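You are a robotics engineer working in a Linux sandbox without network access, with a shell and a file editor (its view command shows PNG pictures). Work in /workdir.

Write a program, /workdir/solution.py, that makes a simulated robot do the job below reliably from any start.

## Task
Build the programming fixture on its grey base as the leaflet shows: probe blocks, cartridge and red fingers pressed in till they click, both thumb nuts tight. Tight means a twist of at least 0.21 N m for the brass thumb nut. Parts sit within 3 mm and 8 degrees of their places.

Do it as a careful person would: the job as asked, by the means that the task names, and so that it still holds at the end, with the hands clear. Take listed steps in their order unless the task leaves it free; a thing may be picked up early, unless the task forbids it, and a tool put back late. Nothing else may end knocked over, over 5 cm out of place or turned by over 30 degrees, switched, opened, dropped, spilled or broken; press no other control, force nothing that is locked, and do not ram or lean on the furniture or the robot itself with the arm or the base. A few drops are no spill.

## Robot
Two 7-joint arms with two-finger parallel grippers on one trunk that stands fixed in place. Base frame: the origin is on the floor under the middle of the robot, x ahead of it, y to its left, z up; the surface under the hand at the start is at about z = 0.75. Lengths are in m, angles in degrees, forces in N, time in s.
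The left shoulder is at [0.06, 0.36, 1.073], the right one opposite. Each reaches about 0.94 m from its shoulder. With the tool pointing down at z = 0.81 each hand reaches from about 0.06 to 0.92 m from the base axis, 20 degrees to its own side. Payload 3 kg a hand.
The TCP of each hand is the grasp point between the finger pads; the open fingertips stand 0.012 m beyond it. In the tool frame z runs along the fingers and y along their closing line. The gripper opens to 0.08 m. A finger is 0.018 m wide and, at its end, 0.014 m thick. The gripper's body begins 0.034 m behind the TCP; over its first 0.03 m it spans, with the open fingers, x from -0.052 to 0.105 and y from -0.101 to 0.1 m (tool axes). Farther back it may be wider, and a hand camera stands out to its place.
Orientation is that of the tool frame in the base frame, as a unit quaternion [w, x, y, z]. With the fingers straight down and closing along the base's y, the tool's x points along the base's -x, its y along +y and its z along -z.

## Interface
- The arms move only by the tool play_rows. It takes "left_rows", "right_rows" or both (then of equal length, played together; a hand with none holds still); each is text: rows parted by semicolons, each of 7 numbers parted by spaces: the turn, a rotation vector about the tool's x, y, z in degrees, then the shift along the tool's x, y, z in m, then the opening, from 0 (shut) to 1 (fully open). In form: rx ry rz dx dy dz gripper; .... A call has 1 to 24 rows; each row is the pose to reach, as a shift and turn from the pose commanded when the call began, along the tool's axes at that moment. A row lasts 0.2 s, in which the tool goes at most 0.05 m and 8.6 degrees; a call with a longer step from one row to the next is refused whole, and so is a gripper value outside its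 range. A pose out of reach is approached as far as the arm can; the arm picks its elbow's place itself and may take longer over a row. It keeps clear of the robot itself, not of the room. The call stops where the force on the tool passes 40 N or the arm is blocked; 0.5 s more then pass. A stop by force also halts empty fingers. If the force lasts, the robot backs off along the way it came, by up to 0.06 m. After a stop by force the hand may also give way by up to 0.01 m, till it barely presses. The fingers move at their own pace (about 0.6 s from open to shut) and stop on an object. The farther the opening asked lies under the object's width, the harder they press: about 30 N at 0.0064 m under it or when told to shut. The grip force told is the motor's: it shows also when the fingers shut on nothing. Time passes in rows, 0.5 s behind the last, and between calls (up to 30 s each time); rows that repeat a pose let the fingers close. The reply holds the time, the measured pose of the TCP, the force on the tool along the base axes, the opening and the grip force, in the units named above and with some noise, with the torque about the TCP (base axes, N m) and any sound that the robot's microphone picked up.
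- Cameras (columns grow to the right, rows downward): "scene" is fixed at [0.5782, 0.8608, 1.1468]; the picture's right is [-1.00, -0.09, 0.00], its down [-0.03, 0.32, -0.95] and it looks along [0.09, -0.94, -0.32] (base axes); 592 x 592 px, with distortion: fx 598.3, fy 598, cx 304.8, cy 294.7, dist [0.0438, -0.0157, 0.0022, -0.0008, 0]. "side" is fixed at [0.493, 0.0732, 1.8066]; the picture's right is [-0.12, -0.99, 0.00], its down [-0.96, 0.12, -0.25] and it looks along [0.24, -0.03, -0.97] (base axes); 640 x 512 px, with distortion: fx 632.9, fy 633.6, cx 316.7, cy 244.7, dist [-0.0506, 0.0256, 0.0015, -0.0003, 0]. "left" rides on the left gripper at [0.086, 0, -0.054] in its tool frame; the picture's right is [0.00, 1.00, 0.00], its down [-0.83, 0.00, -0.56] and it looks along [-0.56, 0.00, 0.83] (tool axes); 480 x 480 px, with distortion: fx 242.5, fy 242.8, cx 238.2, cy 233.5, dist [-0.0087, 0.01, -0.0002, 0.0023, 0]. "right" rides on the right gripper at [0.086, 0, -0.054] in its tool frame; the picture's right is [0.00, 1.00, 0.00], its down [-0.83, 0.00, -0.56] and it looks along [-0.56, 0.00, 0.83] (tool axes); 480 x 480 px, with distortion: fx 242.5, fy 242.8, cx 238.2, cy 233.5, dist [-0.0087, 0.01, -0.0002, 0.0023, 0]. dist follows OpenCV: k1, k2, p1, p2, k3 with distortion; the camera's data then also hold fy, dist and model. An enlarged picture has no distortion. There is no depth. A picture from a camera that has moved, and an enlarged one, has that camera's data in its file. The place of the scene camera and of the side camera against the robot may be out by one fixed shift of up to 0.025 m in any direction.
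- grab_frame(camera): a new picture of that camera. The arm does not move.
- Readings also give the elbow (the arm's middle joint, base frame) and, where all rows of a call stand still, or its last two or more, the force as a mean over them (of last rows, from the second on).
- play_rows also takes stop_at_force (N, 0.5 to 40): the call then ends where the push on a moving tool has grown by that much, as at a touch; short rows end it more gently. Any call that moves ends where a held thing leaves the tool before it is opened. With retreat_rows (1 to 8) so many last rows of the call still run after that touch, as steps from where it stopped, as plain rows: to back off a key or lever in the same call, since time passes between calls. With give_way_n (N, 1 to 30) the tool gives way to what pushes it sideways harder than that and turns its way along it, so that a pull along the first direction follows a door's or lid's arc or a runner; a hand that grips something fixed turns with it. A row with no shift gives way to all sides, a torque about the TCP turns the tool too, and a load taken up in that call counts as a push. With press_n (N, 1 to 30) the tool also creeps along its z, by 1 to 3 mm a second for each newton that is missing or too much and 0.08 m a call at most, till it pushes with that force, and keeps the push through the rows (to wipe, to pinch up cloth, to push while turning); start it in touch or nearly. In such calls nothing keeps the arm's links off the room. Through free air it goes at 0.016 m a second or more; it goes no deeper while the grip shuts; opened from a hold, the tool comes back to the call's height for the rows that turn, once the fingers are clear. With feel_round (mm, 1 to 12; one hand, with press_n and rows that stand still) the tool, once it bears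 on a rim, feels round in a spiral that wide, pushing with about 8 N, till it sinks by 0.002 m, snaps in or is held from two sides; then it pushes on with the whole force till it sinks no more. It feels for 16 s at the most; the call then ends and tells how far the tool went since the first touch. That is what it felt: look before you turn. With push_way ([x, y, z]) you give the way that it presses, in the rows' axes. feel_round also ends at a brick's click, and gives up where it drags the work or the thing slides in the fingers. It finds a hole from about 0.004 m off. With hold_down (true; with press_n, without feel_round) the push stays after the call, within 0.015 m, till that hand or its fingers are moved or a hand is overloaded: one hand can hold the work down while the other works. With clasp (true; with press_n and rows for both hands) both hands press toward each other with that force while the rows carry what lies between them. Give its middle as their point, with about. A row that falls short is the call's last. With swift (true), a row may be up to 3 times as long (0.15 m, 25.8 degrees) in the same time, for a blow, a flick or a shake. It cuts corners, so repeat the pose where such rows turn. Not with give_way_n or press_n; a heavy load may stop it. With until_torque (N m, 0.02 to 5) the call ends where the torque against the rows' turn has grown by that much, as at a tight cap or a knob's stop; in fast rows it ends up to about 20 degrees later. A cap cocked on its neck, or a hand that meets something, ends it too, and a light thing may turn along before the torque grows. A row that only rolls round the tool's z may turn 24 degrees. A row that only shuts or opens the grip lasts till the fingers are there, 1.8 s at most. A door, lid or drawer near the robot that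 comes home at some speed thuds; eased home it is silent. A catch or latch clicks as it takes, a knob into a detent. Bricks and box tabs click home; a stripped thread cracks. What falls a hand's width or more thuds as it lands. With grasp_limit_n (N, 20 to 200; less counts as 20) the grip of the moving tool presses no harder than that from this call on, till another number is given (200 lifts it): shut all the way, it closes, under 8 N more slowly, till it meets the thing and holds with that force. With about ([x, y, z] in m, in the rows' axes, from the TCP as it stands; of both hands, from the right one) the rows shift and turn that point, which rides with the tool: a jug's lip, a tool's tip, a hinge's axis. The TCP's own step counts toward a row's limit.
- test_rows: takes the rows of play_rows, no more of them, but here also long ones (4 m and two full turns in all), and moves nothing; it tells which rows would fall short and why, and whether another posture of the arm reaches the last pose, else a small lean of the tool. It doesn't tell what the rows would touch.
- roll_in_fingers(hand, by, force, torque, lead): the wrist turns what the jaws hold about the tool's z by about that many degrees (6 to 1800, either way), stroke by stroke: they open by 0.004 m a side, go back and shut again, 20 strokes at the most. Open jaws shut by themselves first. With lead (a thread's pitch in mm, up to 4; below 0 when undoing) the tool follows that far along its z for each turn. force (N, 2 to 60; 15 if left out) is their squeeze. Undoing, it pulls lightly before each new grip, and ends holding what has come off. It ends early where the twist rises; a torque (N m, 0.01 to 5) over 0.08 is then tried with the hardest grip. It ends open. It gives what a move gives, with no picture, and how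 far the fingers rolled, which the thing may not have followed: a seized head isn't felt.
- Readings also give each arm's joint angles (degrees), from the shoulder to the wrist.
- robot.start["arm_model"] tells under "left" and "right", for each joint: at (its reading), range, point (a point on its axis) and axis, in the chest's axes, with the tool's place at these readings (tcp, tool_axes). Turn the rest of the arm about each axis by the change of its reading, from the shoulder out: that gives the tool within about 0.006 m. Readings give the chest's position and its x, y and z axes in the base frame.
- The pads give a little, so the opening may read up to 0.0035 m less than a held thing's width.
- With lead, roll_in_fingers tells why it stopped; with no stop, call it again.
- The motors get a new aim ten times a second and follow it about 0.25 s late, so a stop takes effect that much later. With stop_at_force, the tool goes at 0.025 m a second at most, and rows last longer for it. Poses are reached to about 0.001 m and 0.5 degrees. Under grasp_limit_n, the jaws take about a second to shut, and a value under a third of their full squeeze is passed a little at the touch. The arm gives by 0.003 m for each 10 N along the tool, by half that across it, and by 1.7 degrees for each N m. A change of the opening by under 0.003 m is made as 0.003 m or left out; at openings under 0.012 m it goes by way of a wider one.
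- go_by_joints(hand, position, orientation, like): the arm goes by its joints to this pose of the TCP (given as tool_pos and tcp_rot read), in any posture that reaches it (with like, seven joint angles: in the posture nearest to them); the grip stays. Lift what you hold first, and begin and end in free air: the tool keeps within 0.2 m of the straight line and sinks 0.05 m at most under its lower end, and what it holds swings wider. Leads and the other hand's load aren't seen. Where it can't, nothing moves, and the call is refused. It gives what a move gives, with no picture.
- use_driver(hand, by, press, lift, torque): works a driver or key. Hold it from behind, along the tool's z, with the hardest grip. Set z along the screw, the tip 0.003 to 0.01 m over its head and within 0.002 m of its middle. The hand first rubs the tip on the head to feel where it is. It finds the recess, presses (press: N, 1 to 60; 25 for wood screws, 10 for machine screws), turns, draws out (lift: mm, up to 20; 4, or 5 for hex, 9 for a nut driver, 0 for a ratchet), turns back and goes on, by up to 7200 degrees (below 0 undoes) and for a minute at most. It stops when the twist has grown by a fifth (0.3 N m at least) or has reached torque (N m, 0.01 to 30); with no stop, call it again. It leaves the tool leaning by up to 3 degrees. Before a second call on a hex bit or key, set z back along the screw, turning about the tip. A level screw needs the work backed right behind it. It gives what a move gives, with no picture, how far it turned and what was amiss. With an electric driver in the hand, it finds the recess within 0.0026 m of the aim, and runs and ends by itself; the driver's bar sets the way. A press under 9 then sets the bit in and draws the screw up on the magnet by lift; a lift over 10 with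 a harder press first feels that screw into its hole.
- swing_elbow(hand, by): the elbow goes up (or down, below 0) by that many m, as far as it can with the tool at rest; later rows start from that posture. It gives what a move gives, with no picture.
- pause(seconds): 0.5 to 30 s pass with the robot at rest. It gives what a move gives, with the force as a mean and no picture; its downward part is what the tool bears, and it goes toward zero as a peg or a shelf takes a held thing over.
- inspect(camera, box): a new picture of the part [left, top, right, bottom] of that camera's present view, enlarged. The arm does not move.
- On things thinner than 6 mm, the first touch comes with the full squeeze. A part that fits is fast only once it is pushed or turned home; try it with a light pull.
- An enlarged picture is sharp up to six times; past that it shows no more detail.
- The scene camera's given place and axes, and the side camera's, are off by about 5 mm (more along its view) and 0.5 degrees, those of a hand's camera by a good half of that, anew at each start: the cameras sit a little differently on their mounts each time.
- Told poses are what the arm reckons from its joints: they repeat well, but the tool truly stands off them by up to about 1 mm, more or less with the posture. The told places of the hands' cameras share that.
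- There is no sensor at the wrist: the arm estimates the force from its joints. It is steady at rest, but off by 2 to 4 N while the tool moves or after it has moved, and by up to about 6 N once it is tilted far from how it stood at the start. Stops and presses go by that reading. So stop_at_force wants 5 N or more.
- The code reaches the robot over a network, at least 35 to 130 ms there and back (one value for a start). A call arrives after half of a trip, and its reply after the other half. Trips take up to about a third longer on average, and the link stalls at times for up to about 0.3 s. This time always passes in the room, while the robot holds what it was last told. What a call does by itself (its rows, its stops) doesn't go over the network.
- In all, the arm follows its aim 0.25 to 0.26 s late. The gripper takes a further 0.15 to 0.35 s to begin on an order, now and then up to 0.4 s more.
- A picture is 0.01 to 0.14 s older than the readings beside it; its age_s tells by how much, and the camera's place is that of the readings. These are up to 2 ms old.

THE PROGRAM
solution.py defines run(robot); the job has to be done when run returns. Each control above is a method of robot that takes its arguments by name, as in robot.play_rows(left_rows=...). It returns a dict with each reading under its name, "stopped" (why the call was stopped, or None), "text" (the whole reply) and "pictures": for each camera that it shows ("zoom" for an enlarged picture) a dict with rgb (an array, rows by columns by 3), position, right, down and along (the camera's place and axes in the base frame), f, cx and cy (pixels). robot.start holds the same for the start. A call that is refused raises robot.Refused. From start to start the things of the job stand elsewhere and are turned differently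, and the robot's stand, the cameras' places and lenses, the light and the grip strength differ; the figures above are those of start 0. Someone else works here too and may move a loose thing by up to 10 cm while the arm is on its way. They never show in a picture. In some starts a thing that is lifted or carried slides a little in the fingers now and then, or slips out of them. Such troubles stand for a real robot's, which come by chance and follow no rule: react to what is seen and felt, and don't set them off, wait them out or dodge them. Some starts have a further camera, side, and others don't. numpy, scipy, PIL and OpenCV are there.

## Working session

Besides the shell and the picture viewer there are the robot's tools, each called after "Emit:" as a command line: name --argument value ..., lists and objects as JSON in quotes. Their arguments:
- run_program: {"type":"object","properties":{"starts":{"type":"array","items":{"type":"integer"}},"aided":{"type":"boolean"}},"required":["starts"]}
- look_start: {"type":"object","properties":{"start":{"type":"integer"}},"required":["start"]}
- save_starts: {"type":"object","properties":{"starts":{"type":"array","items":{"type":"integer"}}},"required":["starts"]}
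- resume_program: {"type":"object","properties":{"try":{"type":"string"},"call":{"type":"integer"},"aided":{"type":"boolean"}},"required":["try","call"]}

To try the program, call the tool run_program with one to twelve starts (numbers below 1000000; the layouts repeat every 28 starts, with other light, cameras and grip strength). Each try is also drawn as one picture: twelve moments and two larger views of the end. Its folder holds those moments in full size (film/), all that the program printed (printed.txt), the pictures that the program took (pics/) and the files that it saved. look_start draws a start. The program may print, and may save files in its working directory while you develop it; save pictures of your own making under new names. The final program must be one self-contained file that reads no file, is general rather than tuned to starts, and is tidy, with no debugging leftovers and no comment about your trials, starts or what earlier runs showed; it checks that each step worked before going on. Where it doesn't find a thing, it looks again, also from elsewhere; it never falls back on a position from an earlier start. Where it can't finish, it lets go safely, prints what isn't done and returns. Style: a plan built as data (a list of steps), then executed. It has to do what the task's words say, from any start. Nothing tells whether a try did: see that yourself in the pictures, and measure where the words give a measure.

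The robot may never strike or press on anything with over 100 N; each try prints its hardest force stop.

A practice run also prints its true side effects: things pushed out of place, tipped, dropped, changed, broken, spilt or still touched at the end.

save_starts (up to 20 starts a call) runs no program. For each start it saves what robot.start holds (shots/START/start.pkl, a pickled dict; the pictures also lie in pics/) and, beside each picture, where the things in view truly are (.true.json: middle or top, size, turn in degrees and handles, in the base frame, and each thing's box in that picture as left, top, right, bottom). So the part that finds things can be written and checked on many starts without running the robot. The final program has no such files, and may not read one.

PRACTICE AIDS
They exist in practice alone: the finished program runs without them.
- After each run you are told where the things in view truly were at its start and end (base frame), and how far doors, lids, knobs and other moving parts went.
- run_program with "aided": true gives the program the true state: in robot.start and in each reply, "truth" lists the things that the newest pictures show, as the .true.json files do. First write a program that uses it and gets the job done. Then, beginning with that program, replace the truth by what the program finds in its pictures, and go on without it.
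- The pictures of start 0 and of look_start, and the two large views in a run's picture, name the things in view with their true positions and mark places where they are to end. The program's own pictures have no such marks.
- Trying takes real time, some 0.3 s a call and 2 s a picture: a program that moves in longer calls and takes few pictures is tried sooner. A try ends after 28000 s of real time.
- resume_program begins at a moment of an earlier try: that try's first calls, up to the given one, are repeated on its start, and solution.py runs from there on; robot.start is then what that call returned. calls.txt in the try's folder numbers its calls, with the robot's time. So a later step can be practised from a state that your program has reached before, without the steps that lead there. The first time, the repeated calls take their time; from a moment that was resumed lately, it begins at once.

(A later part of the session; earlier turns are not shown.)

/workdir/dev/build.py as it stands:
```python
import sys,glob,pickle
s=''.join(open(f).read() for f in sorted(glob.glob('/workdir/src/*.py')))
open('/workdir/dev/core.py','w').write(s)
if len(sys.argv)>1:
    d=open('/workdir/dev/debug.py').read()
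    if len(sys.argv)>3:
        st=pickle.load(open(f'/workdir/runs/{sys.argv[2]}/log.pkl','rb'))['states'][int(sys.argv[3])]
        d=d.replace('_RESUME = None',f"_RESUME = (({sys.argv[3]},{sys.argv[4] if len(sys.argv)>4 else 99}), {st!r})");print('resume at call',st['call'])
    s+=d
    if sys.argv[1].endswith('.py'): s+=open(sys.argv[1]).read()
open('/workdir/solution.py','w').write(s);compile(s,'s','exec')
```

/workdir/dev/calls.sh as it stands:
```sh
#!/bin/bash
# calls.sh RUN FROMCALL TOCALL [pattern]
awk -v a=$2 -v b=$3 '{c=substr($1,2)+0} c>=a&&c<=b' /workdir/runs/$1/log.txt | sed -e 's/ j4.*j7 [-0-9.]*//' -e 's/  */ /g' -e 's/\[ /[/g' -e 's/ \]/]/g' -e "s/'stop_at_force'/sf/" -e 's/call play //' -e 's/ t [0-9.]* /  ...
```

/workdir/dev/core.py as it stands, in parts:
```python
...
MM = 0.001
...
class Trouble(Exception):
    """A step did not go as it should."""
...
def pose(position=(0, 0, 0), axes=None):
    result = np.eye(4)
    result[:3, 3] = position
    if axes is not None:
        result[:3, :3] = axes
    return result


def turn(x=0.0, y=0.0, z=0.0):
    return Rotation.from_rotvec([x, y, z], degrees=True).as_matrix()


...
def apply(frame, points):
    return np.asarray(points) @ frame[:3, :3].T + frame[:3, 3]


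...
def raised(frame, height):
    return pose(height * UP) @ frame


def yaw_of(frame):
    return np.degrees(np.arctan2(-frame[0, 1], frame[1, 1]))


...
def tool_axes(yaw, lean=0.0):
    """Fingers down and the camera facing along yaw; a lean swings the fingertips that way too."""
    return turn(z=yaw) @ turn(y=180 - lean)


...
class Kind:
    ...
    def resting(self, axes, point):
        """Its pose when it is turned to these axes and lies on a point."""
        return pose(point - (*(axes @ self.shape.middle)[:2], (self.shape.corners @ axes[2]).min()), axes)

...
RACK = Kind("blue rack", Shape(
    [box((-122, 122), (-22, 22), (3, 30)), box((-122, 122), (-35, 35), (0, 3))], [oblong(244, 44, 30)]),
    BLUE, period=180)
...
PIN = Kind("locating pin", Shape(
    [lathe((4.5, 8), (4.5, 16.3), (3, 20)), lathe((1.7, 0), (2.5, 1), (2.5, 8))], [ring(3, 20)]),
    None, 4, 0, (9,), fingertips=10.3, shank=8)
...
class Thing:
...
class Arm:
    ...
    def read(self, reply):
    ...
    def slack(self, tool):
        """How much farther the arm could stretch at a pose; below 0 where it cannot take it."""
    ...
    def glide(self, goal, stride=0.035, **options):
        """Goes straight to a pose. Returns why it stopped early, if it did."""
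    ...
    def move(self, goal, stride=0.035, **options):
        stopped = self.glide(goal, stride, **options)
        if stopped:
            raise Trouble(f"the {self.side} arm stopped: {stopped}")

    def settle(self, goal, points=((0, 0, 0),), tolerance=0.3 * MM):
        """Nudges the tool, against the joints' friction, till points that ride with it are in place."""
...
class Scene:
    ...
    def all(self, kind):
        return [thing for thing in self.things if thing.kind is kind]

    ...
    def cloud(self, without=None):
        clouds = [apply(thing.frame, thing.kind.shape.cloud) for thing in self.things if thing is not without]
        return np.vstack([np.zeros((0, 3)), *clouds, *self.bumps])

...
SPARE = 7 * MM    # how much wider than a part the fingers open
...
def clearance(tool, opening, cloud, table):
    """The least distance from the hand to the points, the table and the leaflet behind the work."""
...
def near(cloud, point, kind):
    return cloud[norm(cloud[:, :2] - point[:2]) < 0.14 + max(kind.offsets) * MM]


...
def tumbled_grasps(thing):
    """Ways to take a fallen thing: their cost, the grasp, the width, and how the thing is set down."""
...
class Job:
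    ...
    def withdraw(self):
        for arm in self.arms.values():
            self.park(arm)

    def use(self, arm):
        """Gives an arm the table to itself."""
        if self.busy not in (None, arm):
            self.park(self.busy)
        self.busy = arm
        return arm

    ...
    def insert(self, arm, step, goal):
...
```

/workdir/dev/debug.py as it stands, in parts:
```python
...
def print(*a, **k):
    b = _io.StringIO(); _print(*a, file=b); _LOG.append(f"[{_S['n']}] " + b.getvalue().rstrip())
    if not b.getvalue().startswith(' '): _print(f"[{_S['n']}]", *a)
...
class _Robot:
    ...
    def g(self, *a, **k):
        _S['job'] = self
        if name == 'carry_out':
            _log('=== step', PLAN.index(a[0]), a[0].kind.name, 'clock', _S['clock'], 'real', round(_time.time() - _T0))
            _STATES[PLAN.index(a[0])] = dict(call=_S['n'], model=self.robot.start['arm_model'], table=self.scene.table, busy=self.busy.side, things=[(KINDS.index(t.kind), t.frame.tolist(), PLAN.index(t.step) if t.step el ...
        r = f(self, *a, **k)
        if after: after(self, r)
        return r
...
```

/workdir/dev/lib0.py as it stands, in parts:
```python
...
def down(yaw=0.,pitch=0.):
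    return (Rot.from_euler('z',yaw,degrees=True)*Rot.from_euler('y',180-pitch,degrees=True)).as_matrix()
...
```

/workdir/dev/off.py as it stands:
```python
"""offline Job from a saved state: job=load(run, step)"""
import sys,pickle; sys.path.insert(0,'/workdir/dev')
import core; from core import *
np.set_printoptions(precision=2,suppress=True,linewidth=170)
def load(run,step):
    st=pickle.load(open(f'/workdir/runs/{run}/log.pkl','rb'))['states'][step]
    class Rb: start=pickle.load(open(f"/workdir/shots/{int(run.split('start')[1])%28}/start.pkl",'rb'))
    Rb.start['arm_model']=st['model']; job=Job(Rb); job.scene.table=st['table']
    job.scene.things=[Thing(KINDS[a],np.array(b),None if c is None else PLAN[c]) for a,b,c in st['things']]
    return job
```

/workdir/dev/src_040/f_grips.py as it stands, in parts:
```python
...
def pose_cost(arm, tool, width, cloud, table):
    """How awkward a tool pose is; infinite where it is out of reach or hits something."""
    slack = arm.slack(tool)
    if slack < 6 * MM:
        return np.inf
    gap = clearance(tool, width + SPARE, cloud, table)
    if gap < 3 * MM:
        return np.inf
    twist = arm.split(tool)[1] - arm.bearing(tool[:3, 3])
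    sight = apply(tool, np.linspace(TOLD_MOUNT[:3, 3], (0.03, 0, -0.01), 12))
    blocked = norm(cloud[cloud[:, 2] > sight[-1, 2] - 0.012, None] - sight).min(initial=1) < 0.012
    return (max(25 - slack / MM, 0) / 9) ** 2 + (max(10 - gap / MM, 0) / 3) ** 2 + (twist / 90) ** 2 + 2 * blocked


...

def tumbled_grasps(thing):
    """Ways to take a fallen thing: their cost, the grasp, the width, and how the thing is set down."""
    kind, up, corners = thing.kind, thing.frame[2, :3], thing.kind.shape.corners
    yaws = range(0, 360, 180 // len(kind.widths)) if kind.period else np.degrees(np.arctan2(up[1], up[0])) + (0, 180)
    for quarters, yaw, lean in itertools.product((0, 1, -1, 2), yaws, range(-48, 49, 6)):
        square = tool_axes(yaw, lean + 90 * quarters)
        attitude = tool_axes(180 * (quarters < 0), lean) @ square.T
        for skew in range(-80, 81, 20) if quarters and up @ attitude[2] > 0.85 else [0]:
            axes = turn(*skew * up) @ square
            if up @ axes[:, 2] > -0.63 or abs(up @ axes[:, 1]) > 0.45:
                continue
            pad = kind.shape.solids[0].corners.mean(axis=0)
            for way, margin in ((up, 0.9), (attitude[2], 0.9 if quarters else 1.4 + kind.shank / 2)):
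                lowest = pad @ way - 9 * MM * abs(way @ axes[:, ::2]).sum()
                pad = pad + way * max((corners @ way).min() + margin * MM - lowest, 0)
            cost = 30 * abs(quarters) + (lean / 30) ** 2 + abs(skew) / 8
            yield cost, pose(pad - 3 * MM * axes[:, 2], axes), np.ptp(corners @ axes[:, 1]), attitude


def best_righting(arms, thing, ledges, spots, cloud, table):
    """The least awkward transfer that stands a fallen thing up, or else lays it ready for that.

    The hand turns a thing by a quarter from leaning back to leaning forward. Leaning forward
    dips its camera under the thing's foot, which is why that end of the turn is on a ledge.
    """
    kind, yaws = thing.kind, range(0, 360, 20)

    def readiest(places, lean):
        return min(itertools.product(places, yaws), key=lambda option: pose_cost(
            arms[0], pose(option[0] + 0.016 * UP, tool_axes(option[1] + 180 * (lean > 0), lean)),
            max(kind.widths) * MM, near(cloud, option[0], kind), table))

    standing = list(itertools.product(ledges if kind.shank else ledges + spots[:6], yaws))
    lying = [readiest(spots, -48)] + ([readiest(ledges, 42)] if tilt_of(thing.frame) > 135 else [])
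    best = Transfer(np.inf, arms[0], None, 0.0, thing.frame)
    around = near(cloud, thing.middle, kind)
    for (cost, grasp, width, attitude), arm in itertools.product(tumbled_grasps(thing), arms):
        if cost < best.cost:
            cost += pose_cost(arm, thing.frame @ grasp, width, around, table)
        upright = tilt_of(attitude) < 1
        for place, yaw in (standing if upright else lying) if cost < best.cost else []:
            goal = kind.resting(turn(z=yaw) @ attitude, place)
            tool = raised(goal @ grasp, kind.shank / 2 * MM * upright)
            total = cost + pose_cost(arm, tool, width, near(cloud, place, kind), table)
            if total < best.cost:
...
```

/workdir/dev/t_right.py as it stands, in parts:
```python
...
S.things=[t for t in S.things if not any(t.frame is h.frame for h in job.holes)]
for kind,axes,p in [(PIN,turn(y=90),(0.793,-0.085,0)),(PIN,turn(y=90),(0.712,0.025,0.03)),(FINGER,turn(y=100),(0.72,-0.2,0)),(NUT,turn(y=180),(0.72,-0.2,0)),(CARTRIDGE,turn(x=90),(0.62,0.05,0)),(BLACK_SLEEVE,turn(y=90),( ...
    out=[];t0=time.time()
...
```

Emit:
run_program --starts '[34,28,30]' --aided true

```text
start 34: the program ran to its end; ended at 567 s after 507 calls; force stops 0; side effects: none; picture: runs/041_start34/film.png
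truly, at the start (base frame, m): cream nest plate middle [0.612, 0.303, 0.769], turned -97.0 degrees; orange pressure bar middle [0.716, 0.289, 0.77], turned -97.0 degrees; short white sleeve middle [0.815, 0.355, 0.761], turned -97.0 degrees; long black sleeve middle [0.808, 0.304, 0.766], turned -97.0 degrees; short white sleeve middle [0.802, 0.252, 0.761], turned -97.0 degrees; long black sleeve middle [0.795, 0.201, 0.766], turned -97.0 degrees; steel locating pin middle [0.883, -0.169, 0.782], turned -113.0 degrees; steel locating pin middle [0.867, -0.205, 0.782], turned -113.0 degrees; steel locating pin middle [0.851, -0.242, 0.782], turned -113.0 degrees; steel locating pin middle [0.836, -0.279, 0.782], turned -113.0 degrees; brown probe block middle [0.694, -0.116, 0.762], turned -99.0 degrees; red pressure finger middle [0.82, -0.316, 0.773], turned -113.0 degrees; brass thumb nut middle [0.627, -0.185, 0.757], turned -103.0 degrees; brown probe block middle [0.695, -0.213, 0.762], turned -72.0 degrees; red pressure finger middle [0.805, -0.353, 0.773], turned -113.0 degrees; brass thumb nut middle [0.667, -0.29, 0.757], turned -62.0 degrees
truly, at the end (base frame, m): cream nest plate middle [0.612, 0.303, 0.769], turned -97.0 degrees; orange pressure bar middle [0.716, 0.289, 0.77], turned -97.0 degrees; short white sleeve middle [0.815, 0.355, 0.761], turned -97.0 degrees; long black sleeve middle [0.808, 0.304, 0.766], turned -97.0 degrees; short white sleeve middle [0.802, 0.252, 0.761], turned -97.0 degrees; long black sleeve middle [0.795, 0.201, 0.766], turned -97.0 degrees; steel locating pin middle [0.883, -0.169, 0.782], turned -113.0 degrees; steel locating pin middle [0.867, -0.205, 0.782], turned -113.0 degrees; steel locating pin middle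 [0.851, -0.242, 0.782], turned -113.0 degrees; steel locating pin middle [0.836, -0.279, 0.782], turned -113.0 degrees; brown probe block middle [0.694, -0.116, 0.762], turned -99.0 degrees; red pressure finger middle [0.82, -0.316, 0.773], turned -113.0 degrees; brass thumb nut middle [0.627, -0.185, 0.757], turned -103.0 degrees; brown probe block middle [0.695, -0.213, 0.762], turned -72.0 degrees; red pressure finger middle [0.805, -0.353, 0.773], turned -113.0 degrees; brass thumb nut middle [0.667, -0.29, 0.757], turned -62.0 degrees
[505] done
real 222

start 28: the program ran to its end; ended at 550 s after 498 calls; force stops 0; side effects: none; picture: runs/041_start28/film.png
truly, at the start (base frame, m): cream nest plate middle [0.658, 0.295, 0.769], turned -85.0 degrees; orange pressure bar middle [0.763, 0.304, 0.77], turned -85.0 degrees; short white sleeve middle [0.846, 0.39, 0.761], turned -85.0 degrees; long black sleeve middle [0.85, 0.338, 0.766], turned -85.0 degrees; short white sleeve middle [0.855, 0.286, 0.761], turned -85.0 degrees; long black sleeve middle [0.859, 0.234, 0.766], turned -85.0 degrees; steel locating pin middle [0.838, -0.173, 0.782], turned -100.0 degrees; steel locating pin middle [0.831, -0.213, 0.782], turned -100.0 degrees; steel locating pin middle [0.824, -0.252, 0.782], turned -100.0 degrees; steel locating pin middle [0.818, -0.292, 0.782], turned -100.0 degrees; brown probe block middle [0.708, -0.126, 0.762], turned -48.0 degrees; red pressure finger middle [0.811, -0.331, 0.773], turned -100.0 degrees; brass thumb nut middle [0.675, -0.188, 0.757], turned -70.0 degrees; brown probe block middle [0.62, -0.127, 0.762], turned -121.0 degrees; red pressure finger middle [0.804, -0.371, 0.773], turned -100.0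 degrees; brass thumb nut middle [0.617, -0.253, 0.757], turned -76.0 degrees
truly, at the end (base frame, m): cream nest plate middle [0.658, 0.295, 0.769], turned -85.0 degrees; orange pressure bar middle [0.763, 0.304, 0.77], turned -85.0 degrees; short white sleeve middle [0.846, 0.39, 0.761], turned -85.0 degrees; long black sleeve middle [0.85, 0.338, 0.766], turned -85.0 degrees; short white sleeve middle [0.855, 0.286, 0.761], turned -85.0 degrees; long black sleeve middle [0.859, 0.234, 0.766], turned -85.0 degrees; steel locating pin middle [0.838, -0.173, 0.782], turned -100.0 degrees; steel locating pin middle [0.831, -0.213, 0.782], turned -100.0 degrees; steel locating pin middle [0.824, -0.252, 0.782], turned -100.0 degrees; steel locating pin middle [0.818, -0.292, 0.782], turned -100.0 degrees; brown probe block middle [0.708, -0.126, 0.762], turned -48.0 degrees; red pressure finger middle [0.811, -0.331, 0.773], turned -100.0 degrees; brass thumb nut middle [0.675, -0.188, 0.757], turned -70.0 degrees; brown probe block middle [0.62, -0.127, 0.762], turned -121.0 degrees; red pressure finger middle [0.804, -0.371, 0.773], turned -100.0 degrees; brass thumb nut middle [0.617, -0.253, 0.757], turned -76.0 degrees
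[496] done
real 214

start 30: the program ran to its end; ended at 518 s after 510 calls; force stops 0; side effects: none; picture: runs/041_start30/film.png
truly, at the start (base frame, m): cream nest plate middle [0.627, 0.378, 0.769], turned -97.0 degrees; orange pressure bar middle [0.731, 0.365, 0.77], turned -97.0 degrees; short white sleeve middle [0.83, 0.432, 0.761], turned -97.0 degrees; long black sleeve middle [0.824, 0.38, 0.766], turned -97.0 degrees; short white sleeve middle [0.818, 0.329, 0.761], turned -97.0 degrees; long black sleeve middle [0.811, 0.277, 0.766], turned -97.0 degrees; steel locating pin middle [0.803, -0.187, 0.782], turned -73.0 degrees; steel locating pin middle [0.815, -0.225, 0.782], turned -73.0 degrees; steel locating pin middle [0.826, -0.264, 0.782], turned -73.0 degrees; steel locating pin middle [0.838, -0.302, 0.782], turned -73.0 degrees; brown probe block middle [0.657, -0.114, 0.762], turned -48.0 degrees; red pressure finger middle [0.849, -0.34, 0.773], turned -73.0 degrees; brass thumb nut middle [0.578, -0.13, 0.757], turned -56.0 degrees; brown probe block middle [0.719, -0.214, 0.762], turned -100.0 degrees; red pressure finger middle [0.86, -0.379, 0.773], turned -73.0 degrees; brass thumb nut middle [0.569, -0.186, 0.757], turned -117.0 degrees
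truly, at the end (base frame, m): cream nest plate middle [0.627, 0.378, 0.769], turned -97.0 degrees; orange pressure bar middle [0.731, 0.365, 0.77], turned -97.0 degrees; short white sleeve middle [0.83, 0.432, 0.761], turned -97.0 degrees; long black sleeve middle [0.824, 0.38, 0.766], turned -97.0 degrees; short white sleeve middle [0.818, 0.329, 0.761], turned -97.0 degrees; long black sleeve middle [0.811, 0.277, 0.766], turned -97.0 degrees; steel locating pin middle [0.803, -0.187, 0.782], turned -73.0 degrees; steel locating pin middle [0.815, -0.225, 0.782], turned -73.0 degrees; steel locating pin middle [0.838, -0.302, 0.782], turned -73.0 degrees; brown probe block middle [0.657, -0.114, 0.762], turned -48.0 degrees; red pressure finger middle [0.849, -0.34, 0.773], turned -73.0 degrees; brass thumb nut middle [0.578, -0.13, 0.757], turned -56.0 degrees; brown probe block middle [0.719, -0.214, 0.762], turned -100.0 degrees; red pressure finger middle [0.86, -0.379, 0.773], turned -73.0 degrees; brass thumb nut middle [0.569, -0.186, 0.757], turned -117.0 degrees; green firmware cartridge middle [0.658, -0.222, 0.765], turned -58.0 degrees
[508] done
real 207
```

```bash
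cd /workdir && python3 dev/build.py && python3 - <<'E'
import pickle,numpy as np
np.set_printoptions(precision=1,suppress=True,linewidth=200)
D={s:pickle.load(open(f'runs/041_start{s}/fric.pkl','rb')) for s in (34,28,30)}
for s in (34,30):
  for r in D[s]['A','1'][:2]+D[s]['D','1'][:1]: print(s,'x',r[:,0],'y',r[:,1],'z',r[:,2])
np.set_printoptions(precision=2)
for m in ('1','2.5','5','guide','guideh'):
    R=np.array([r for d in D.values() for k in d if k[1]==m for r in d[k]])
    print(m,'lat rms',np.sqrt((R[:,:,:2]**2).sum(2).mean(0)),'z',R[:,-1,2].mean().round(2),R[:,-1,2].std().round(2),R[:,-1,2].min().round(2),'step',np.sqrt((np.diff(R[:,:,:2],axis=1)**2).sum(2).mean(0))[-3:])
E
```

```text
34 x [-0.  -0.  -0.  -0.  -0.1 -0.  -0.1  0.1 -0.1 -0.1  0.2] y [-0.1 -0.1 -0.2 -0.2 -0.3 -0.3 -0.2 -0.2 -0.3 -0.3 -0.3] z [-0.1  0.8 -0.6  0.5 -0.1 -0.6  0.5  0.3 -0.8  0.1  0.1]
34 x [-0.1  0.1  0.   0.  -0.1 -0.1  0.1  0.  -0.1 -0.1 -0.1] y [ 0.2 -0.   0.2  0.3  0.3  0.2  0.2  0.2  0.2  0.2  0.1] z [ 0.3  0.3 -0.  -0.  -0.2 -0.1 -0.  -0.2 -0.3  0.9 -0.4]
34 x [-0.1 -0.1 -0.2 -0.2 -0.2  0.   0.1  0.  -0.1 -0.1  0. ] y [ 0.  -0.2 -0.2 -0.3 -0.3 -0.1 -0.2 -0.2 -0.4 -0.4  0. ] z [-0.  -0.  -0.1 -0.1  0.9 -0.6 -0.4  0.7 -0.7  0.5  0.2]
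30 x [-0.   0.1  0.1  0.1  0.1 -0.2 -0.2  0.1  0.1 -0.1  0.2] y [0.2 0.3 0.4 0.3 0.3 0.2 0.2 0.4 0.4 0.5 0.5] z [-0.1 -0.4  0.8 -0.4  0.7 -0.6  0.5 -0.7  0.4  0.4 -0.9]
30 x [0.4 0.1 0.1 0.2 0.4 0.3 0.3 0.2 0.3 0.3 0.2] y [0.  0.2 0.1 0.1 0.  0.2 0.2 0.2 0.1 0.1 0.1] z [-0.   0.1  0.1 -0.  -0.2  0.   1.1 -0.6 -0.4  0.6 -0.7]
30 x [ 0.2  0.3  0.3  0.3 -0.1 -0.1 -0.1  0.2  0.2 -0.1 -0. ] y [0.1 0.1 0.1 0.1 0.2 0.2 0.2 0.2 0.2 0.3 0.1] z [-0.5  0.8 -0.4  0.8 -0.3 -0.4  0.6 -0.5  0.6 -0.4 -0.7]
1 lat rms [0.38 0.47 0.45 0.47 0.48 0.47 0.5  0.49 0.53 0.49 0.53] z -0.2 0.47 -1.09 step [0.16 0.18 0.26]
2.5 lat rms [0.4  0.45 0.4  0.42 0.41] z 0.1 0.54 -0.8 step [0.34 0.26 0.26]
5 lat rms [0.28 0.41 0.44] z -0.0 0.47 -1.12 step [0.46 0.44]
guide lat rms [0.62 0.46 0.53 0.6  0.49 0.44 0.55 0.41] z -0.02 0.38 -0.8 step [0.71 0.8  0.75]
guideh lat rms [0.54 0.53 0.5  0.43 0.34 0.34 0.36 0.41] z 0.07 0.37 -0.6 step [0.49 0.46 0.52]
```

```bash
cd /workdir; W=150 dev/calls.sh 039_start12 917 927 | grep -v "lies_level" | head -20
cat > dev/x_fric.py <<'E'

def _x(self):
    out = {}; self.withdraw()
    for name, (side, x, y, yaw, lean) in dict(A=('right', 0.787, 0.062, 20, 20), D=('right', 0.75, 0.017, 10, 4), L=('left', 0.77, -0.04, -30, 12)).items():
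        arm = self.use(self.arms[side])
        G = pose((x, y, 0.885), tool_axes(yaw, lean)); pt = [(0, 0, 0.02)]
        err = lambda h: ((apply(arm.tool, pt) - apply(raised(G, h * MM), pt))[0] / MM)
        for rep in range(3):
            for mode in (1.1, 1.3, 1.6, -0.2):
                arm.move(raised(G, 0.022) @ pose((0.004 * (rep - 1.5), 0.003 * (-1) ** rep, 0)), 0.01); rec = []
                arm.settle(raised(G, 10.5 * MM), pt, 0.2 * MM); rec.append(err(0))
                arm.glide(raised(arm.tool, -err(5.8)[2] * MM), 1.2 * MM, stop_at_force=7); rec.append(err(0))
                if mode > 0:
                    for n in range(int(5.3 / mode), 0, -1):
                        arm.glide(raised(arm.tool, -err(0.5)[2] / n * MM)); rec.append(err(0))
                elif rep == 0:
                    for n in range(20):
                        arm.glide(raised(arm.tool, mode * MM)); rec.append(err(0))
                out.setdefault((name, mode), []).append(np.array(rec))
    _pk.dump(out, open('fric.pkl', 'wb')); raise Trouble('done')
Job.prepare = _x; Job.undone = lambda s: []
E
python3 dev/build.py dev/x_fric.py
```

```text
[918] fit#171 check_load locating pin 1 q=1.00 [748.22 16.49 805.04] tilt 0.2 d [0.01 -0. 0.02] [-0. 0. 0.] true-err [-0.78 0.49 0.04] tilt 0
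[918] fit#172 check_load locating pin 1 q=1.00 [748.11 16.51 805.14] tilt 0.1 d [0.09 -0. -0.14] [0.05 0.05 -0.01] true-err [-0.89 0.51 0.14] tilt 0
[919] tilt 0.26
[920] r 1 {sf: 12} [748.5 16.5 817.6] F [0.2, 0.8, -0.1] o 0.0076 39.2 ['stops so far: 1, the hardest at 41 N']
[921] r 1 {sf: 12} [748.3 16.5 815.6] F [-0.1, 0.6, 1.0] o 0.0076 40.2 ['stops so far: 1, the hardest at 41 N']
[922] r 1 {sf: 12} [748.3 16.5 815.6] F [-0.1, 0.6, 1.0] o 0.0076 40.0 ['stops so far: 1, the hardest at 41 N']
[923] r 1 {sf: 12} [748.7 16.1 815.3] F [0.1, 1.1, 1.0] o 0.0076 40.3 ['stops so far: 1, the hardest at 41 N']
[926] r 3 [748.6 16.1 815.3] F [0.0, 1.1, 0.7] o 0.0146 0.1 ['stops so far: 1, the hardest at 41 N']
[927] R 0.8| 0.6| 1.2| 0.4| 0.4| 0.3| 1.2| 0.6| 0.2| 0.2| 0.3| 0.6| 0.3| 0.3| 1.0| 0.4| 0.3| 0.2| 0.1| 0.8| 0.6|KICK78 True
```

Emit:
run_program --starts '[34,28,30]' --aided true

```text
start 34: the program ran to its end; ended at 469 s after 455 calls; force stops 0; side effects: none; picture: runs/042_start34/film.png
truly, at the start (base frame, m): cream nest plate middle [0.612, 0.303, 0.769], turned -97.0 degrees; orange pressure bar middle [0.716, 0.289, 0.77], turned -97.0 degrees; short white sleeve middle [0.815, 0.355, 0.761], turned -97.0 degrees; long black sleeve middle [0.808, 0.304, 0.766], turned -97.0 degrees; short white sleeve middle [0.802, 0.252, 0.761], turned -97.0 degrees; long black sleeve middle [0.795, 0.201, 0.766], turned -97.0 degrees; steel locating pin middle [0.883, -0.169, 0.782], turned -113.0 degrees; steel locating pin middle [0.867, -0.205, 0.782], turned -113.0 degrees; steel locating pin middle [0.851, -0.242, 0.782], turned -113.0 degrees; steel locating pin middle [0.836, -0.279, 0.782], turned -113.0 degrees; brown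 probe block middle [0.694, -0.116, 0.762], turned -99.0 degrees; red pressure finger middle [0.82, -0.316, 0.773], turned -113.0 degrees; brass thumb nut middle [0.627, -0.185, 0.757], turned -103.0 degrees; brown probe block middle [0.695, -0.213, 0.762], turned -72.0 degrees; red pressure finger middle [0.805, -0.353, 0.773], turned -113.0 degrees; brass thumb nut middle [0.667, -0.29, 0.757], turned -62.0 degrees
truly, at the end (base frame, m): cream nest plate middle [0.612, 0.303, 0.769], turned -97.0 degrees; orange pressure bar middle [0.716, 0.289, 0.77], turned -97.0 degrees; short white sleeve middle [0.815, 0.355, 0.761], turned -97.0 degrees; long black sleeve middle [0.808, 0.304, 0.766], turned -97.0 degrees; short white sleeve middle [0.802, 0.252, 0.761], turned -97.0 degrees; long black sleeve middle [0.795, 0.201, 0.766], turned -97.0 degrees; steel locating pin middle [0.883, -0.169, 0.782], turned -113.0 degrees; steel locating pin middle [0.867, -0.205, 0.782], turned -113.0 degrees; steel locating pin middle [0.851, -0.242, 0.782], turned -113.0 degrees; steel locating pin middle [0.836, -0.279, 0.782], turned -113.0 degrees; brown probe block middle [0.694, -0.116, 0.762], turned -99.0 degrees; red pressure finger middle [0.82, -0.316, 0.773], turned -113.0 degrees; brass thumb nut middle [0.627, -0.185, 0.757], turned -103.0 degrees; brown probe block middle [0.695, -0.213, 0.762], turned -72.0 degrees; red pressure finger middle [0.805, -0.353, 0.773], turned -113.0 degrees; brass thumb nut middle [0.667, -0.29, 0.757], turned -62.0 degrees
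[453] done
real 215

start 28: the program ran to its end; ended at 474 s after 474 calls; force stops 0; side effects: none; picture: runs/042_start28/film.png
truly, at the start (base frame, m): cream nest plate middle [0.658, 0.295, 0.769], turned -85.0 degrees; orange pressure bar middle [0.763, 0.304, 0.77], turned -85.0 degrees; short white sleeve middle [0.846, 0.39, 0.761], turned -85.0 degrees; long black sleeve middle [0.85, 0.338, 0.766], turned -85.0 degrees; short white sleeve middle [0.855, 0.286, 0.761], turned -85.0 degrees; long black sleeve middle [0.859, 0.234, 0.766], turned -85.0 degrees; steel locating pin middle [0.838, -0.173, 0.782], turned -100.0 degrees; steel locating pin middle [0.831, -0.213, 0.782], turned -100.0 degrees; steel locating pin middle [0.824, -0.252, 0.782], turned -100.0 degrees; steel locating pin middle [0.818, -0.292, 0.782], turned -100.0 degrees; brown probe block middle [0.708, -0.126, 0.762], turned -48.0 degrees; red pressure finger middle [0.811, -0.331, 0.773], turned -100.0 degrees; brass thumb nut middle [0.675, -0.188, 0.757], turned -70.0 degrees; brown probe block middle [0.62, -0.127, 0.762], turned -121.0 degrees; red pressure finger middle [0.804, -0.371, 0.773], turned -100.0 degrees; brass thumb nut middle [0.617, -0.253, 0.757], turned -76.0 degrees
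truly, at the end (base frame, m): cream nest plate middle [0.658, 0.295, 0.769], turned -85.0 degrees; orange pressure bar middle [0.763, 0.304, 0.77], turned -85.0 degrees; short white sleeve middle [0.846, 0.39, 0.761], turned -85.0 degrees; long black sleeve middle [0.85, 0.338, 0.766], turned -85.0 degrees; short white sleeve middle [0.855, 0.286, 0.761], turned -85.0 degrees; long black sleeve middle [0.859, 0.234, 0.766], turned -85.0 degrees; steel locating pin middle [0.838, -0.173, 0.782], turned -100.0 degrees; steel locating pin middle [0.831, -0.213, 0.782], turned -100.0 degrees; steel locating pin middle [0.824, -0.252, 0.782], turned -100.0 degrees; steel locating pin middle [0.818, -0.292, 0.782], turned -100.0 degrees; brown probe block middle [0.708, -0.126, 0.762], turned -48.0 degrees; red pressure finger middle [0.811, -0.331, 0.773], turned -100.0 degrees; brass thumb nut middle [0.675, -0.188, 0.757], turned -70.0 degrees; brown probe block middle [0.62, -0.127, 0.762], turned -121.0 degrees; red pressure finger middle [0.804, -0.371, 0.773], turned -100.0 degrees; brass thumb nut middle [0.617, -0.253, 0.757], turned -76.0 degrees
[472] done
real 216

start 30: the program ran to its end; ended at 443 s after 480 calls; force stops 0; side effects: none; picture: runs/042_start30/film.png
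truly, at the start (base frame, m): cream nest plate middle [0.627, 0.378, 0.769], turned -97.0 degrees; orange pressure bar middle [0.731, 0.365, 0.77], turned -97.0 degrees; short white sleeve middle [0.83, 0.432, 0.761], turned -97.0 degrees; long black sleeve middle [0.824, 0.38, 0.766], turned -97.0 degrees; short white sleeve middle [0.818, 0.329, 0.761], turned -97.0 degrees; long black sleeve middle [0.811, 0.277, 0.766], turned -97.0 degrees; steel locating pin middle [0.803, -0.187, 0.782], turned -73.0 degrees; steel locating pin middle [0.815, -0.225, 0.782], turned -73.0 degrees; steel locating pin middle [0.826, -0.264, 0.782], turned -73.0 degrees; steel locating pin middle [0.838, -0.302, 0.782], turned -73.0 degrees; brown probe block middle [0.657, -0.114, 0.762], turned -48.0 degrees; red pressure finger middle [0.849, -0.34, 0.773], turned -73.0 degrees; brass thumb nut middle [0.578, -0.13, 0.757], turned -56.0 degrees; brown probe block middle [0.719, -0.214, 0.762], turned -100.0 degrees; red pressure finger middle [0.86, -0.379, 0.773], turned -73.0 degrees; brass thumb nut middle [0.569, -0.186, 0.757], turned -117.0 degrees
truly, at the end (base frame, m): cream nest plate middle [0.627, 0.378, 0.769], turned -97.0 degrees; orange pressure bar middle [0.731, 0.365, 0.77], turned -97.0 degrees; short white sleeve middle [0.83, 0.432, 0.761], turned -97.0 degrees; long black sleeve middle [0.824, 0.38, 0.766], turned -97.0 degrees; short white sleeve middle [0.818, 0.329, 0.761], turned -97.0 degrees; long black sleeve middle [0.811, 0.277, 0.766], turned -97.0 degrees; steel locating pin middle [0.803, -0.187, 0.782], turned -73.0 degrees; steel locating pin middle [0.815, -0.225, 0.782], turned -73.0 degrees; steel locating pin middle [0.838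, -0.302, 0.782], turned -73.0 degrees; brown probe block middle [0.657, -0.114, 0.762], turned -48.0 degrees; red pressure finger middle [0.849, -0.34, 0.773], turned -73.0 degrees; brass thumb nut middle [0.578, -0.13, 0.757], turned -56.0 degrees; brown probe block middle [0.719, -0.214, 0.762], turned -100.0 degrees; red pressure finger middle [0.86, -0.379, 0.773], turned -73.0 degrees; brass thumb nut middle [0.569, -0.186, 0.757], turned -117.0 degrees; green firmware cartridge middle [0.658, -0.222, 0.765], turned -58.0 degrees
[478] done
real 205
```

```bash
cd /workdir && python3 dev/build.py && python3 - <<'E'
import pickle,numpy as np
np.set_printoptions(precision=1,suppress=True,linewidth=200)
D={s:pickle.load(open(f'runs/042_start{s}/fric.pkl','rb')) for s in (34,28,30)}
for s in D:
  for n in 'AL': print(s,n,D[s][n,-0.2][0][1:,2])
np.set_printoptions(precision=2)
for m in (1.1,1.3,1.6):
    R=np.array([r for d in D.values() for k in d if k[1]==m for r in d[k]])
    print(m,'lat',np.sqrt((R[:,:,:2]**2).sum(2).mean(0)),'z',R[:,:,2].mean(0),R[:,:,2].std(0),np.sort(R[:,-1,2])[[0,1,2,-3,-2,-1]])
E
```

```text
34 A [5.1 5.2 5.2 5.2 4.2 4.3 4.3 4.3 4.3 3.2 3.3 3.3 3.3 2.1 2.3 2.3 2.3 1.2 1.4 1.3 1.3]
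34 L [5.7 5.8 4.5 4.6 4.6 4.6 4.6 3.8 3.8 3.8 3.8 3.8 3.8 2.7 2.8 2.8 2.8 2.8 1.9 1.9 1.9]
28 A [5.4 5.6 5.5 5.5 5.5 5.  4.8 4.8 4.  4.1 4.1 4.1 2.8 3.  3.  3.  2.6 2.  2.  1.9 2. ]
28 L [5.7 5.9 5.9 4.8 4.9 4.9 4.9 4.9 3.7 3.8 3.8 3.8 3.8 2.9 2.9 2.9 2.9 2.9 1.7 1.8 1.8]
30 A [6.5 6.4 5.3 5.4 5.4 5.4 5.4 4.2 4.3 4.3 4.3 3.5 3.6 3.6 3.6 2.  2.2 2.2 2.2 2.2 1.1]
30 L [6.3 6.2 6.3 5.3 5.3 5.3 5.3 5.3 4.5 4.5 4.5 4.5 4.5 3.2 3.3 3.2 3.2 3.2 2.3 2.4 2.4]
1.1 lat [0.31 0.4  0.38 0.4  0.4  0.4 ] z [10.51  5.92  4.51  3.14  1.74  0.59] [0.26 0.43 0.42 0.4  0.49 0.57] [-0.6  -0.51  0.    1.44  1.59  1.6 ]
1.3 lat [0.36 0.4  0.49 0.51 0.48 0.48] z [10.51  5.9   4.62  3.25  1.8   0.53] [0.3  0.44 0.38 0.27 0.47 0.57] [-0.51 -0.19 -0.19  1.31  1.51  1.6 ]
1.6 lat [0.35 0.42 0.42 0.38 0.48] z [10.53  5.85  3.96  2.26  0.48] [0.26 0.37 0.38 0.35 0.44] [-0.12 -0.1  -0.01  1.11  1.21  1.78]
```

```bash
cd /workdir; cat > dev/t_pick.py <<'E'
from off import *
job=load('019_start12',9); S=job.scene; cloud=S.cloud()
for yaw in range(0,180,45):
    th=Thing(PIN,PIN.resting(turn(z=yaw)@turn(y=90),np.array((0.793,-0.085,S.table))))
    around=near(cloud,th.middle,PIN); G=list(tumbled_grasps(th)); arm=job.arms['right']
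    sl=np.array([arm.slack(th.frame@g[1]) for g in G]); cl=np.array([clearance(th.frame@g[1],g[2]+SPARE,around,S.table) for g in G])
    print(yaw,len(G),(sl>.006).sum(),(cl>.003).sum(),((sl>.006)&(cl>.003)).sum(),cl.max())
E
cd dev && python3 t_pick.py
```

```text
0 314 146 0 0 0.0005126865301670006
45 314 141 0 0 0.0009121140648281709
90 314 142 0 0 0.0010020805280390732
135 314 151 0 0 -0.0002826904031966171
```

```bash
cd /workdir && cat >> dev/t_pick.py <<'E'
    g=G[cl.argmax()]; T=th.frame@g[1]; print('  z axis',T[:3,2],'y',T[:3,1],'w',g[2],[(t.kind.name,round(clearance(T,g[2]+SPARE,apply(t.frame,t.kind.shape.cloud),S.table)*1e3,1)) for t in S.things if clearance(T,g[2]+SPARE,apply(t.frame,t.kind.shape.cloud),S.table)<.003])
print(S.all(RACK)[0].middle, yaw_of(S.all(RACK)[0].frame))
E
cd dev && python3 t_pick.py
```

```text
0 314 146 0 0 0.0005126865301670006
  z axis [ 0.29  0.51 -0.81] y [ 0.87 -0.5   0.  ] w 0.01967050807568877 [('grey base', np.float64(0.5)), ('blue rack', np.float64(2.2))]
45 314 141 0 0 0.0009121140648281709
  z axis [ 0.21  0.45 -0.87] y [-0.91  0.42 -0.  ] w 0.01181075653838409 [('grey base', np.float64(0.9)), ('blue rack', np.float64(1.4)), ('probe block', np.float64(1.4)), ('probe block', np.float64(1.4)), ('cartridge', np.float64(1.4)), ('thumb nut', np.float64(1.4)), ('red finger', np.float64(1.4)), ('red finger', np.float64(1.4)), ('locating pin', np.float64(1.4)), ('locating pin', np.float64(1.4)), ('locating pin', np.float64(1.4)), ('locating pin', np.float64(1.4)), ('blue tray', np.float64(1.4)), ('nest plate', np.float64(1.4)), ('pressure bar', np.float64(1.4)), ('black sleeve', np.float64(1.4)), ('black sleeve', np.float64(1.4)), ('white sleeve', np.float64(1.4)), ('thumb nut', np.float64(1.4)), ('white sleeve', np.float64(1.4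))]
90 314 142 0 0 0.0010020805280390732
  z axis [ 0.17  0.47 -0.87] y [-0.94  0.34 -0.  ] w 0.01181075653838409 [('grey base', np.float64(1.0)), ('blue rack', np.float64(1.0)), ('probe block', np.float64(1.0)), ('probe block', np.float64(1.0)), ('cartridge', np.float64(1.0)), ('thumb nut', np.float64(1.0)), ('red finger', np.float64(1.0)), ('red finger', np.float64(1.0)), ('locating pin', np.float64(1.0)), ('locating pin', np.float64(1.0)), ('locating pin', np.float64(1.0)), ('locating pin', np.float64(1.0)), ('blue tray', np.float64(1.0)), ('nest plate', np.float64(1.0)), ('pressure bar', np.float64(1.0)), ('black sleeve', np.float64(1.0)), ('black sleeve', np.float64(1.0)), ('white sleeve', np.float64(1.0)), ('thumb nut', np.float64(1.0)), ('white sleeve', np.float64(1.0))]
135 314 151 0 0 -0.0002826904031966171
  z axis [ 0.11  0.39 -0.91] y [-0.97  0.26 -0.  ] w 0.019670508075688774 [('grey base', np.float64(-0.3)), ('blue rack', np.float64(-0.3)), ('probe block', np.float64(-0.3)), ('probe block', np.float64(-0.3)), ('cartridge', np.float64(-0.3)), ('thumb nut', np.float64(-0.3)), ('red finger', np.float64(-0.3)), ('red finger', np.float64(-0.3)), ('locating pin', np.float64(-0.3)), ('locating pin', np.float64(-0.3)), ('locating pin', np.float64(-0.3)), ('locating pin', np.float64(-0.3)), ('blue tray', np.float64(-0.3)), ('nest plate', np.float64(-0.3)), ('pressure bar', np.float64(-0.3)), ('black sleeve', np.float64(-0.3)), ('black sleeve', np.float64(-0.3)), ('white sleeve', np.float64(-0.3)), ('thumb nut', np.float64(-0.3)), ('white sleeve', np.float64(-0.3))]
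[ 0.83 -0.28  0.76] -85.77347242817143
```

```bash
cd /workdir && cat dev/ed.py && cat > /tmp/e1.py <<'E'
import sys; sys.path.insert(0,'/workdir/dev')
p='/workdir/src/f_grips.py'; s=open(p).read()
a=s.index('def tumbled_grasps'); b=s.index('def best_righting')
s=s[:a]+'''def tumbled_grasps(thing):
    """Ways to take a fallen thing: their cost, the grasp, the width, and how the thing is set down.

    A thing that is only carried to a better place may be taken askew, off centre or shallow.
    """
    kind, up, corners = thing.kind, thing.frame[2, :3], thing.kind.shape.corners
    centre = kind.shape.solids[0].corners.mean(axis=0)
    yaws = range(0, 360, 180 // len(kind.widths)) if kind.period else np.degrees(np.arctan2(up[1], up[0])) + (0, 180)
    makeshifts = list(itertools.product(range(-90, 91, 15), (0, -6, 6), (0, 0.25, 0.42, 0.52)))
    for quarters, yaw, lean in itertools.product((0, 1, -1, 2), yaws, range(-48, 49, 6)):
        square = tool_axes(yaw, lean + 90 * quarters)
        attitude = tool_axes(180 * (quarters < 0), lean) @ square.T
        for skew, offset, shallow in makeshifts if quarters and up @ attitude[2] > 0.85 else [(0, 0, 0)]:
            axes = turn(*skew * up) @ square
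            if up @ axes[:, 2] > -0.63 or abs(up @ axes[:, 1]) > 0.45:
                continue
            pad = centre + offset * MM * np.cross(up, axes[:, 1])
            for way, margin in ((up, 0.9 * MM + shallow * np.ptp(corners @ up)),
                                (attitude[2], (0.9 if quarters else 1.4 + kind.shank / 2) * MM)):
                lowest = pad @ way - 9 * MM * abs(way @ axes[:, ::2]).sum()
                pad = pad + way * max((corners @ way).min() + margin - lowest, 0)
            if (offset or shallow) and abs((centre + 1.5 * MM * up - pad) @ axes).max() > 9 * MM:
                continue
            cost = 30 * abs(quarters) + (lean / 30) ** 2 + abs(skew) / 8 + abs(offset) / 2 + 40 * shallow
            yield cost, pose(pad - 3 * MM * axes[:, 2], axes), np.ptp(corners @ axes[:, 1]), attitude


'''+s[b:]
s=s.replace("tool_axes(option[1] + 180 * (lean > 0), lean)","tool_axes(option[1], lean)")
s=s.replace("in itertools.product(tumbled_grasps(thing), arms):","in itertools.product(grasps, arms):")
s=s.replace("    around = near(cloud, thing.middle, kind)\n","    around, grasps = near(cloud, thing.middle, kind), sorted(tumbled_grasps(thing), key=lambda option: option[0])\n")
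s=s.replace("""    if gap < 3 * MM:
        return np.inf""","""    if gap < 1.6 * MM:
        return np.inf""")
s=s.replace("""    return (max(25 - slack / MM, 0) / 9) ** 2 + (max(10 - gap / MM, 0) / 3) ** 2 + (twist / 90) ** 2 + 2 * blocked""","""    cramped = (max(10 - gap / MM, 0) / 3) ** 2 + 40 * (gap < 3 * MM)
    return (max(25 - slack / MM, 0) / 9) ** 2 + cramped + (twist / 90) ** 2 + 2 * blocked""")
open(p,'w').write(s)
E
python3 /tmp/e1.py; python3 dev/build.py; cd dev; python3 - <<'E'
s=open('t_right.py').read()
s=s.replace("[(PIN,turn(y=90),(0.793,-0.085,0)),","[(PIN,turn(y=90),(0.793,-0.085,0)),(PIN,turn(y=90),(0.853,0.124,0)),(PIN,turn(x=90),(0.763,0.003,0.046)),(PIN,turn(y=99),(0.762,0.058,0.046)),")
open('t_right.py','w').write(s)
E
timeout 560 python3 t_right.py
```

```text
def sub(path,*pairs):
    path='/workdir/'+path; s=open(path).read()
    for a,b in zip(pairs[::2],pairs[1::2]):
        assert s.count(a)==1,(path,a,s.count(a)); s=s.replace(a,b)
    open(path,'w').write(s)
def between(path,start,end,new):
    path='/workdir/'+path; s=open(path).read(); assert s.count(start)==1,(start,s.count(start)); i=s.index(start); j=s.index(end,i) if end else len(s)
    open(path,'w').write(s[:i]+new+s[j:])
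locating pin r45:24>24@560,-203t90+4 r38:24>24@560,-203t90+4 r87:24>24@560,-203t90+4 none r41:18>18@560,-203t90+4 r44:24>24@560,-203t90+4 12
locating pin none none none none none none 6
locating pin l57:6>6@560,-203t90+4 r64:0>0@560,-203t90+4 l56:6>6@560,-203t90+4 l57:6>6@560,-203t90+4 l51:30>30@560,-203t90+4 r53:-36>-36@560,-203t90+4 15
locating pin l60:15>10@560,-203t90+4 l55:-9>0@560,-203t90+4 l60:-3>2@560,-203t90+4 l59:3>-2@560,-203t90+4 l50:3>12@560,-203t90+4 l56:-3>3@560,-203t90+4 14
locating pin r30:0>0@560,-203t90+4 r34:0>0@560,-203t90+4 r31:-12>-12@560,-203t90+4 r5:-48>42@834,-299t0 l34:-6>-6@560,-203t90+4 l33:12>12@560,-203t90+4 9
red finger r30:-10>0@552,-206t90+3 r30:-10>0@552,-206t90+3 r31:-10>0@552,-206t90+3 r33:-10>0@552,-206t90+3 r34:-46>-36@552,-206t90+3 r31:-10>0@552,-206t90+3 9
thumb nut r37:-48>42@707,20t90+30+4 r36:-48>42@707,20t90+30+4 r61:-0>0@570,-200t180+34+30+4 r37:-48>42@707,20t90+30+4 r36:-48>42@707,20t90+30+4 r61:0>0@570,-200t180+34+30+4 17
cartridge l31:0>0@556,-205t90+4 r31:0>0@556,-205t90+4 r30:0>0@556,-205t90+4 r30:0>0@556,-205t90+4 r6:-48>42@714,20t0 l6:-48>42@714,60t0 9
black sleeve l33:6>6@559,-204t90+4 l36:6>6@559,-204t90+4 l40:6>6@559,-204t90+4 l33:6>6@559,-204t90+4 l39:0>0@559,-204t90+4 l52:-12>-12@559,-204t90+4 12
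probe block r31:0>0@562,-203t90+4 r30:0>0@562,-203t90+4 r30:0>0@562,-203t90+4 r31:0>0@562,-203t90+4 r32:0>0@562,-203t90+4 r34:-0>0@562,-203t90+4 10
```

```bash
cd /workdir && ls runs/040_start34/film | tail -4; python3 - <<'E'
import json,glob
for s in (0,3,6,9,12):
    T=json.load(open(glob.glob(f'/workdir/shots/{s}/pics/*scene.true.json')[0])); T=T['things'] if isinstance(T,dict) else T
    print(s,[ (t['name'],t.get('centre'),t.get('size')) for t in T if 'leaf' in t['name'] or 'stand' in t['name']])
from PIL import Image
a=Image.open('/workdir/start0/pics/000_side.png').convert('RGB'); b=Image.open('/workdir/shots/6/pics/000_scene.png').convert('RGB')
f=glob.glob('/workdir/shots/0/pics/*side.png'); a=Image.open(f[0]).convert('RGB')
m=Image.new('RGB',(1232,592)); m.paste(a,(0,0)); m.paste(b,(640,0)); m.save('/workdir/dev/m.png')
E
```

```text
08_1830s.png
09_2137s.png
10_2496s.png
11_2901s.png
0 []
3 []
6 []
9 []
12 []
```

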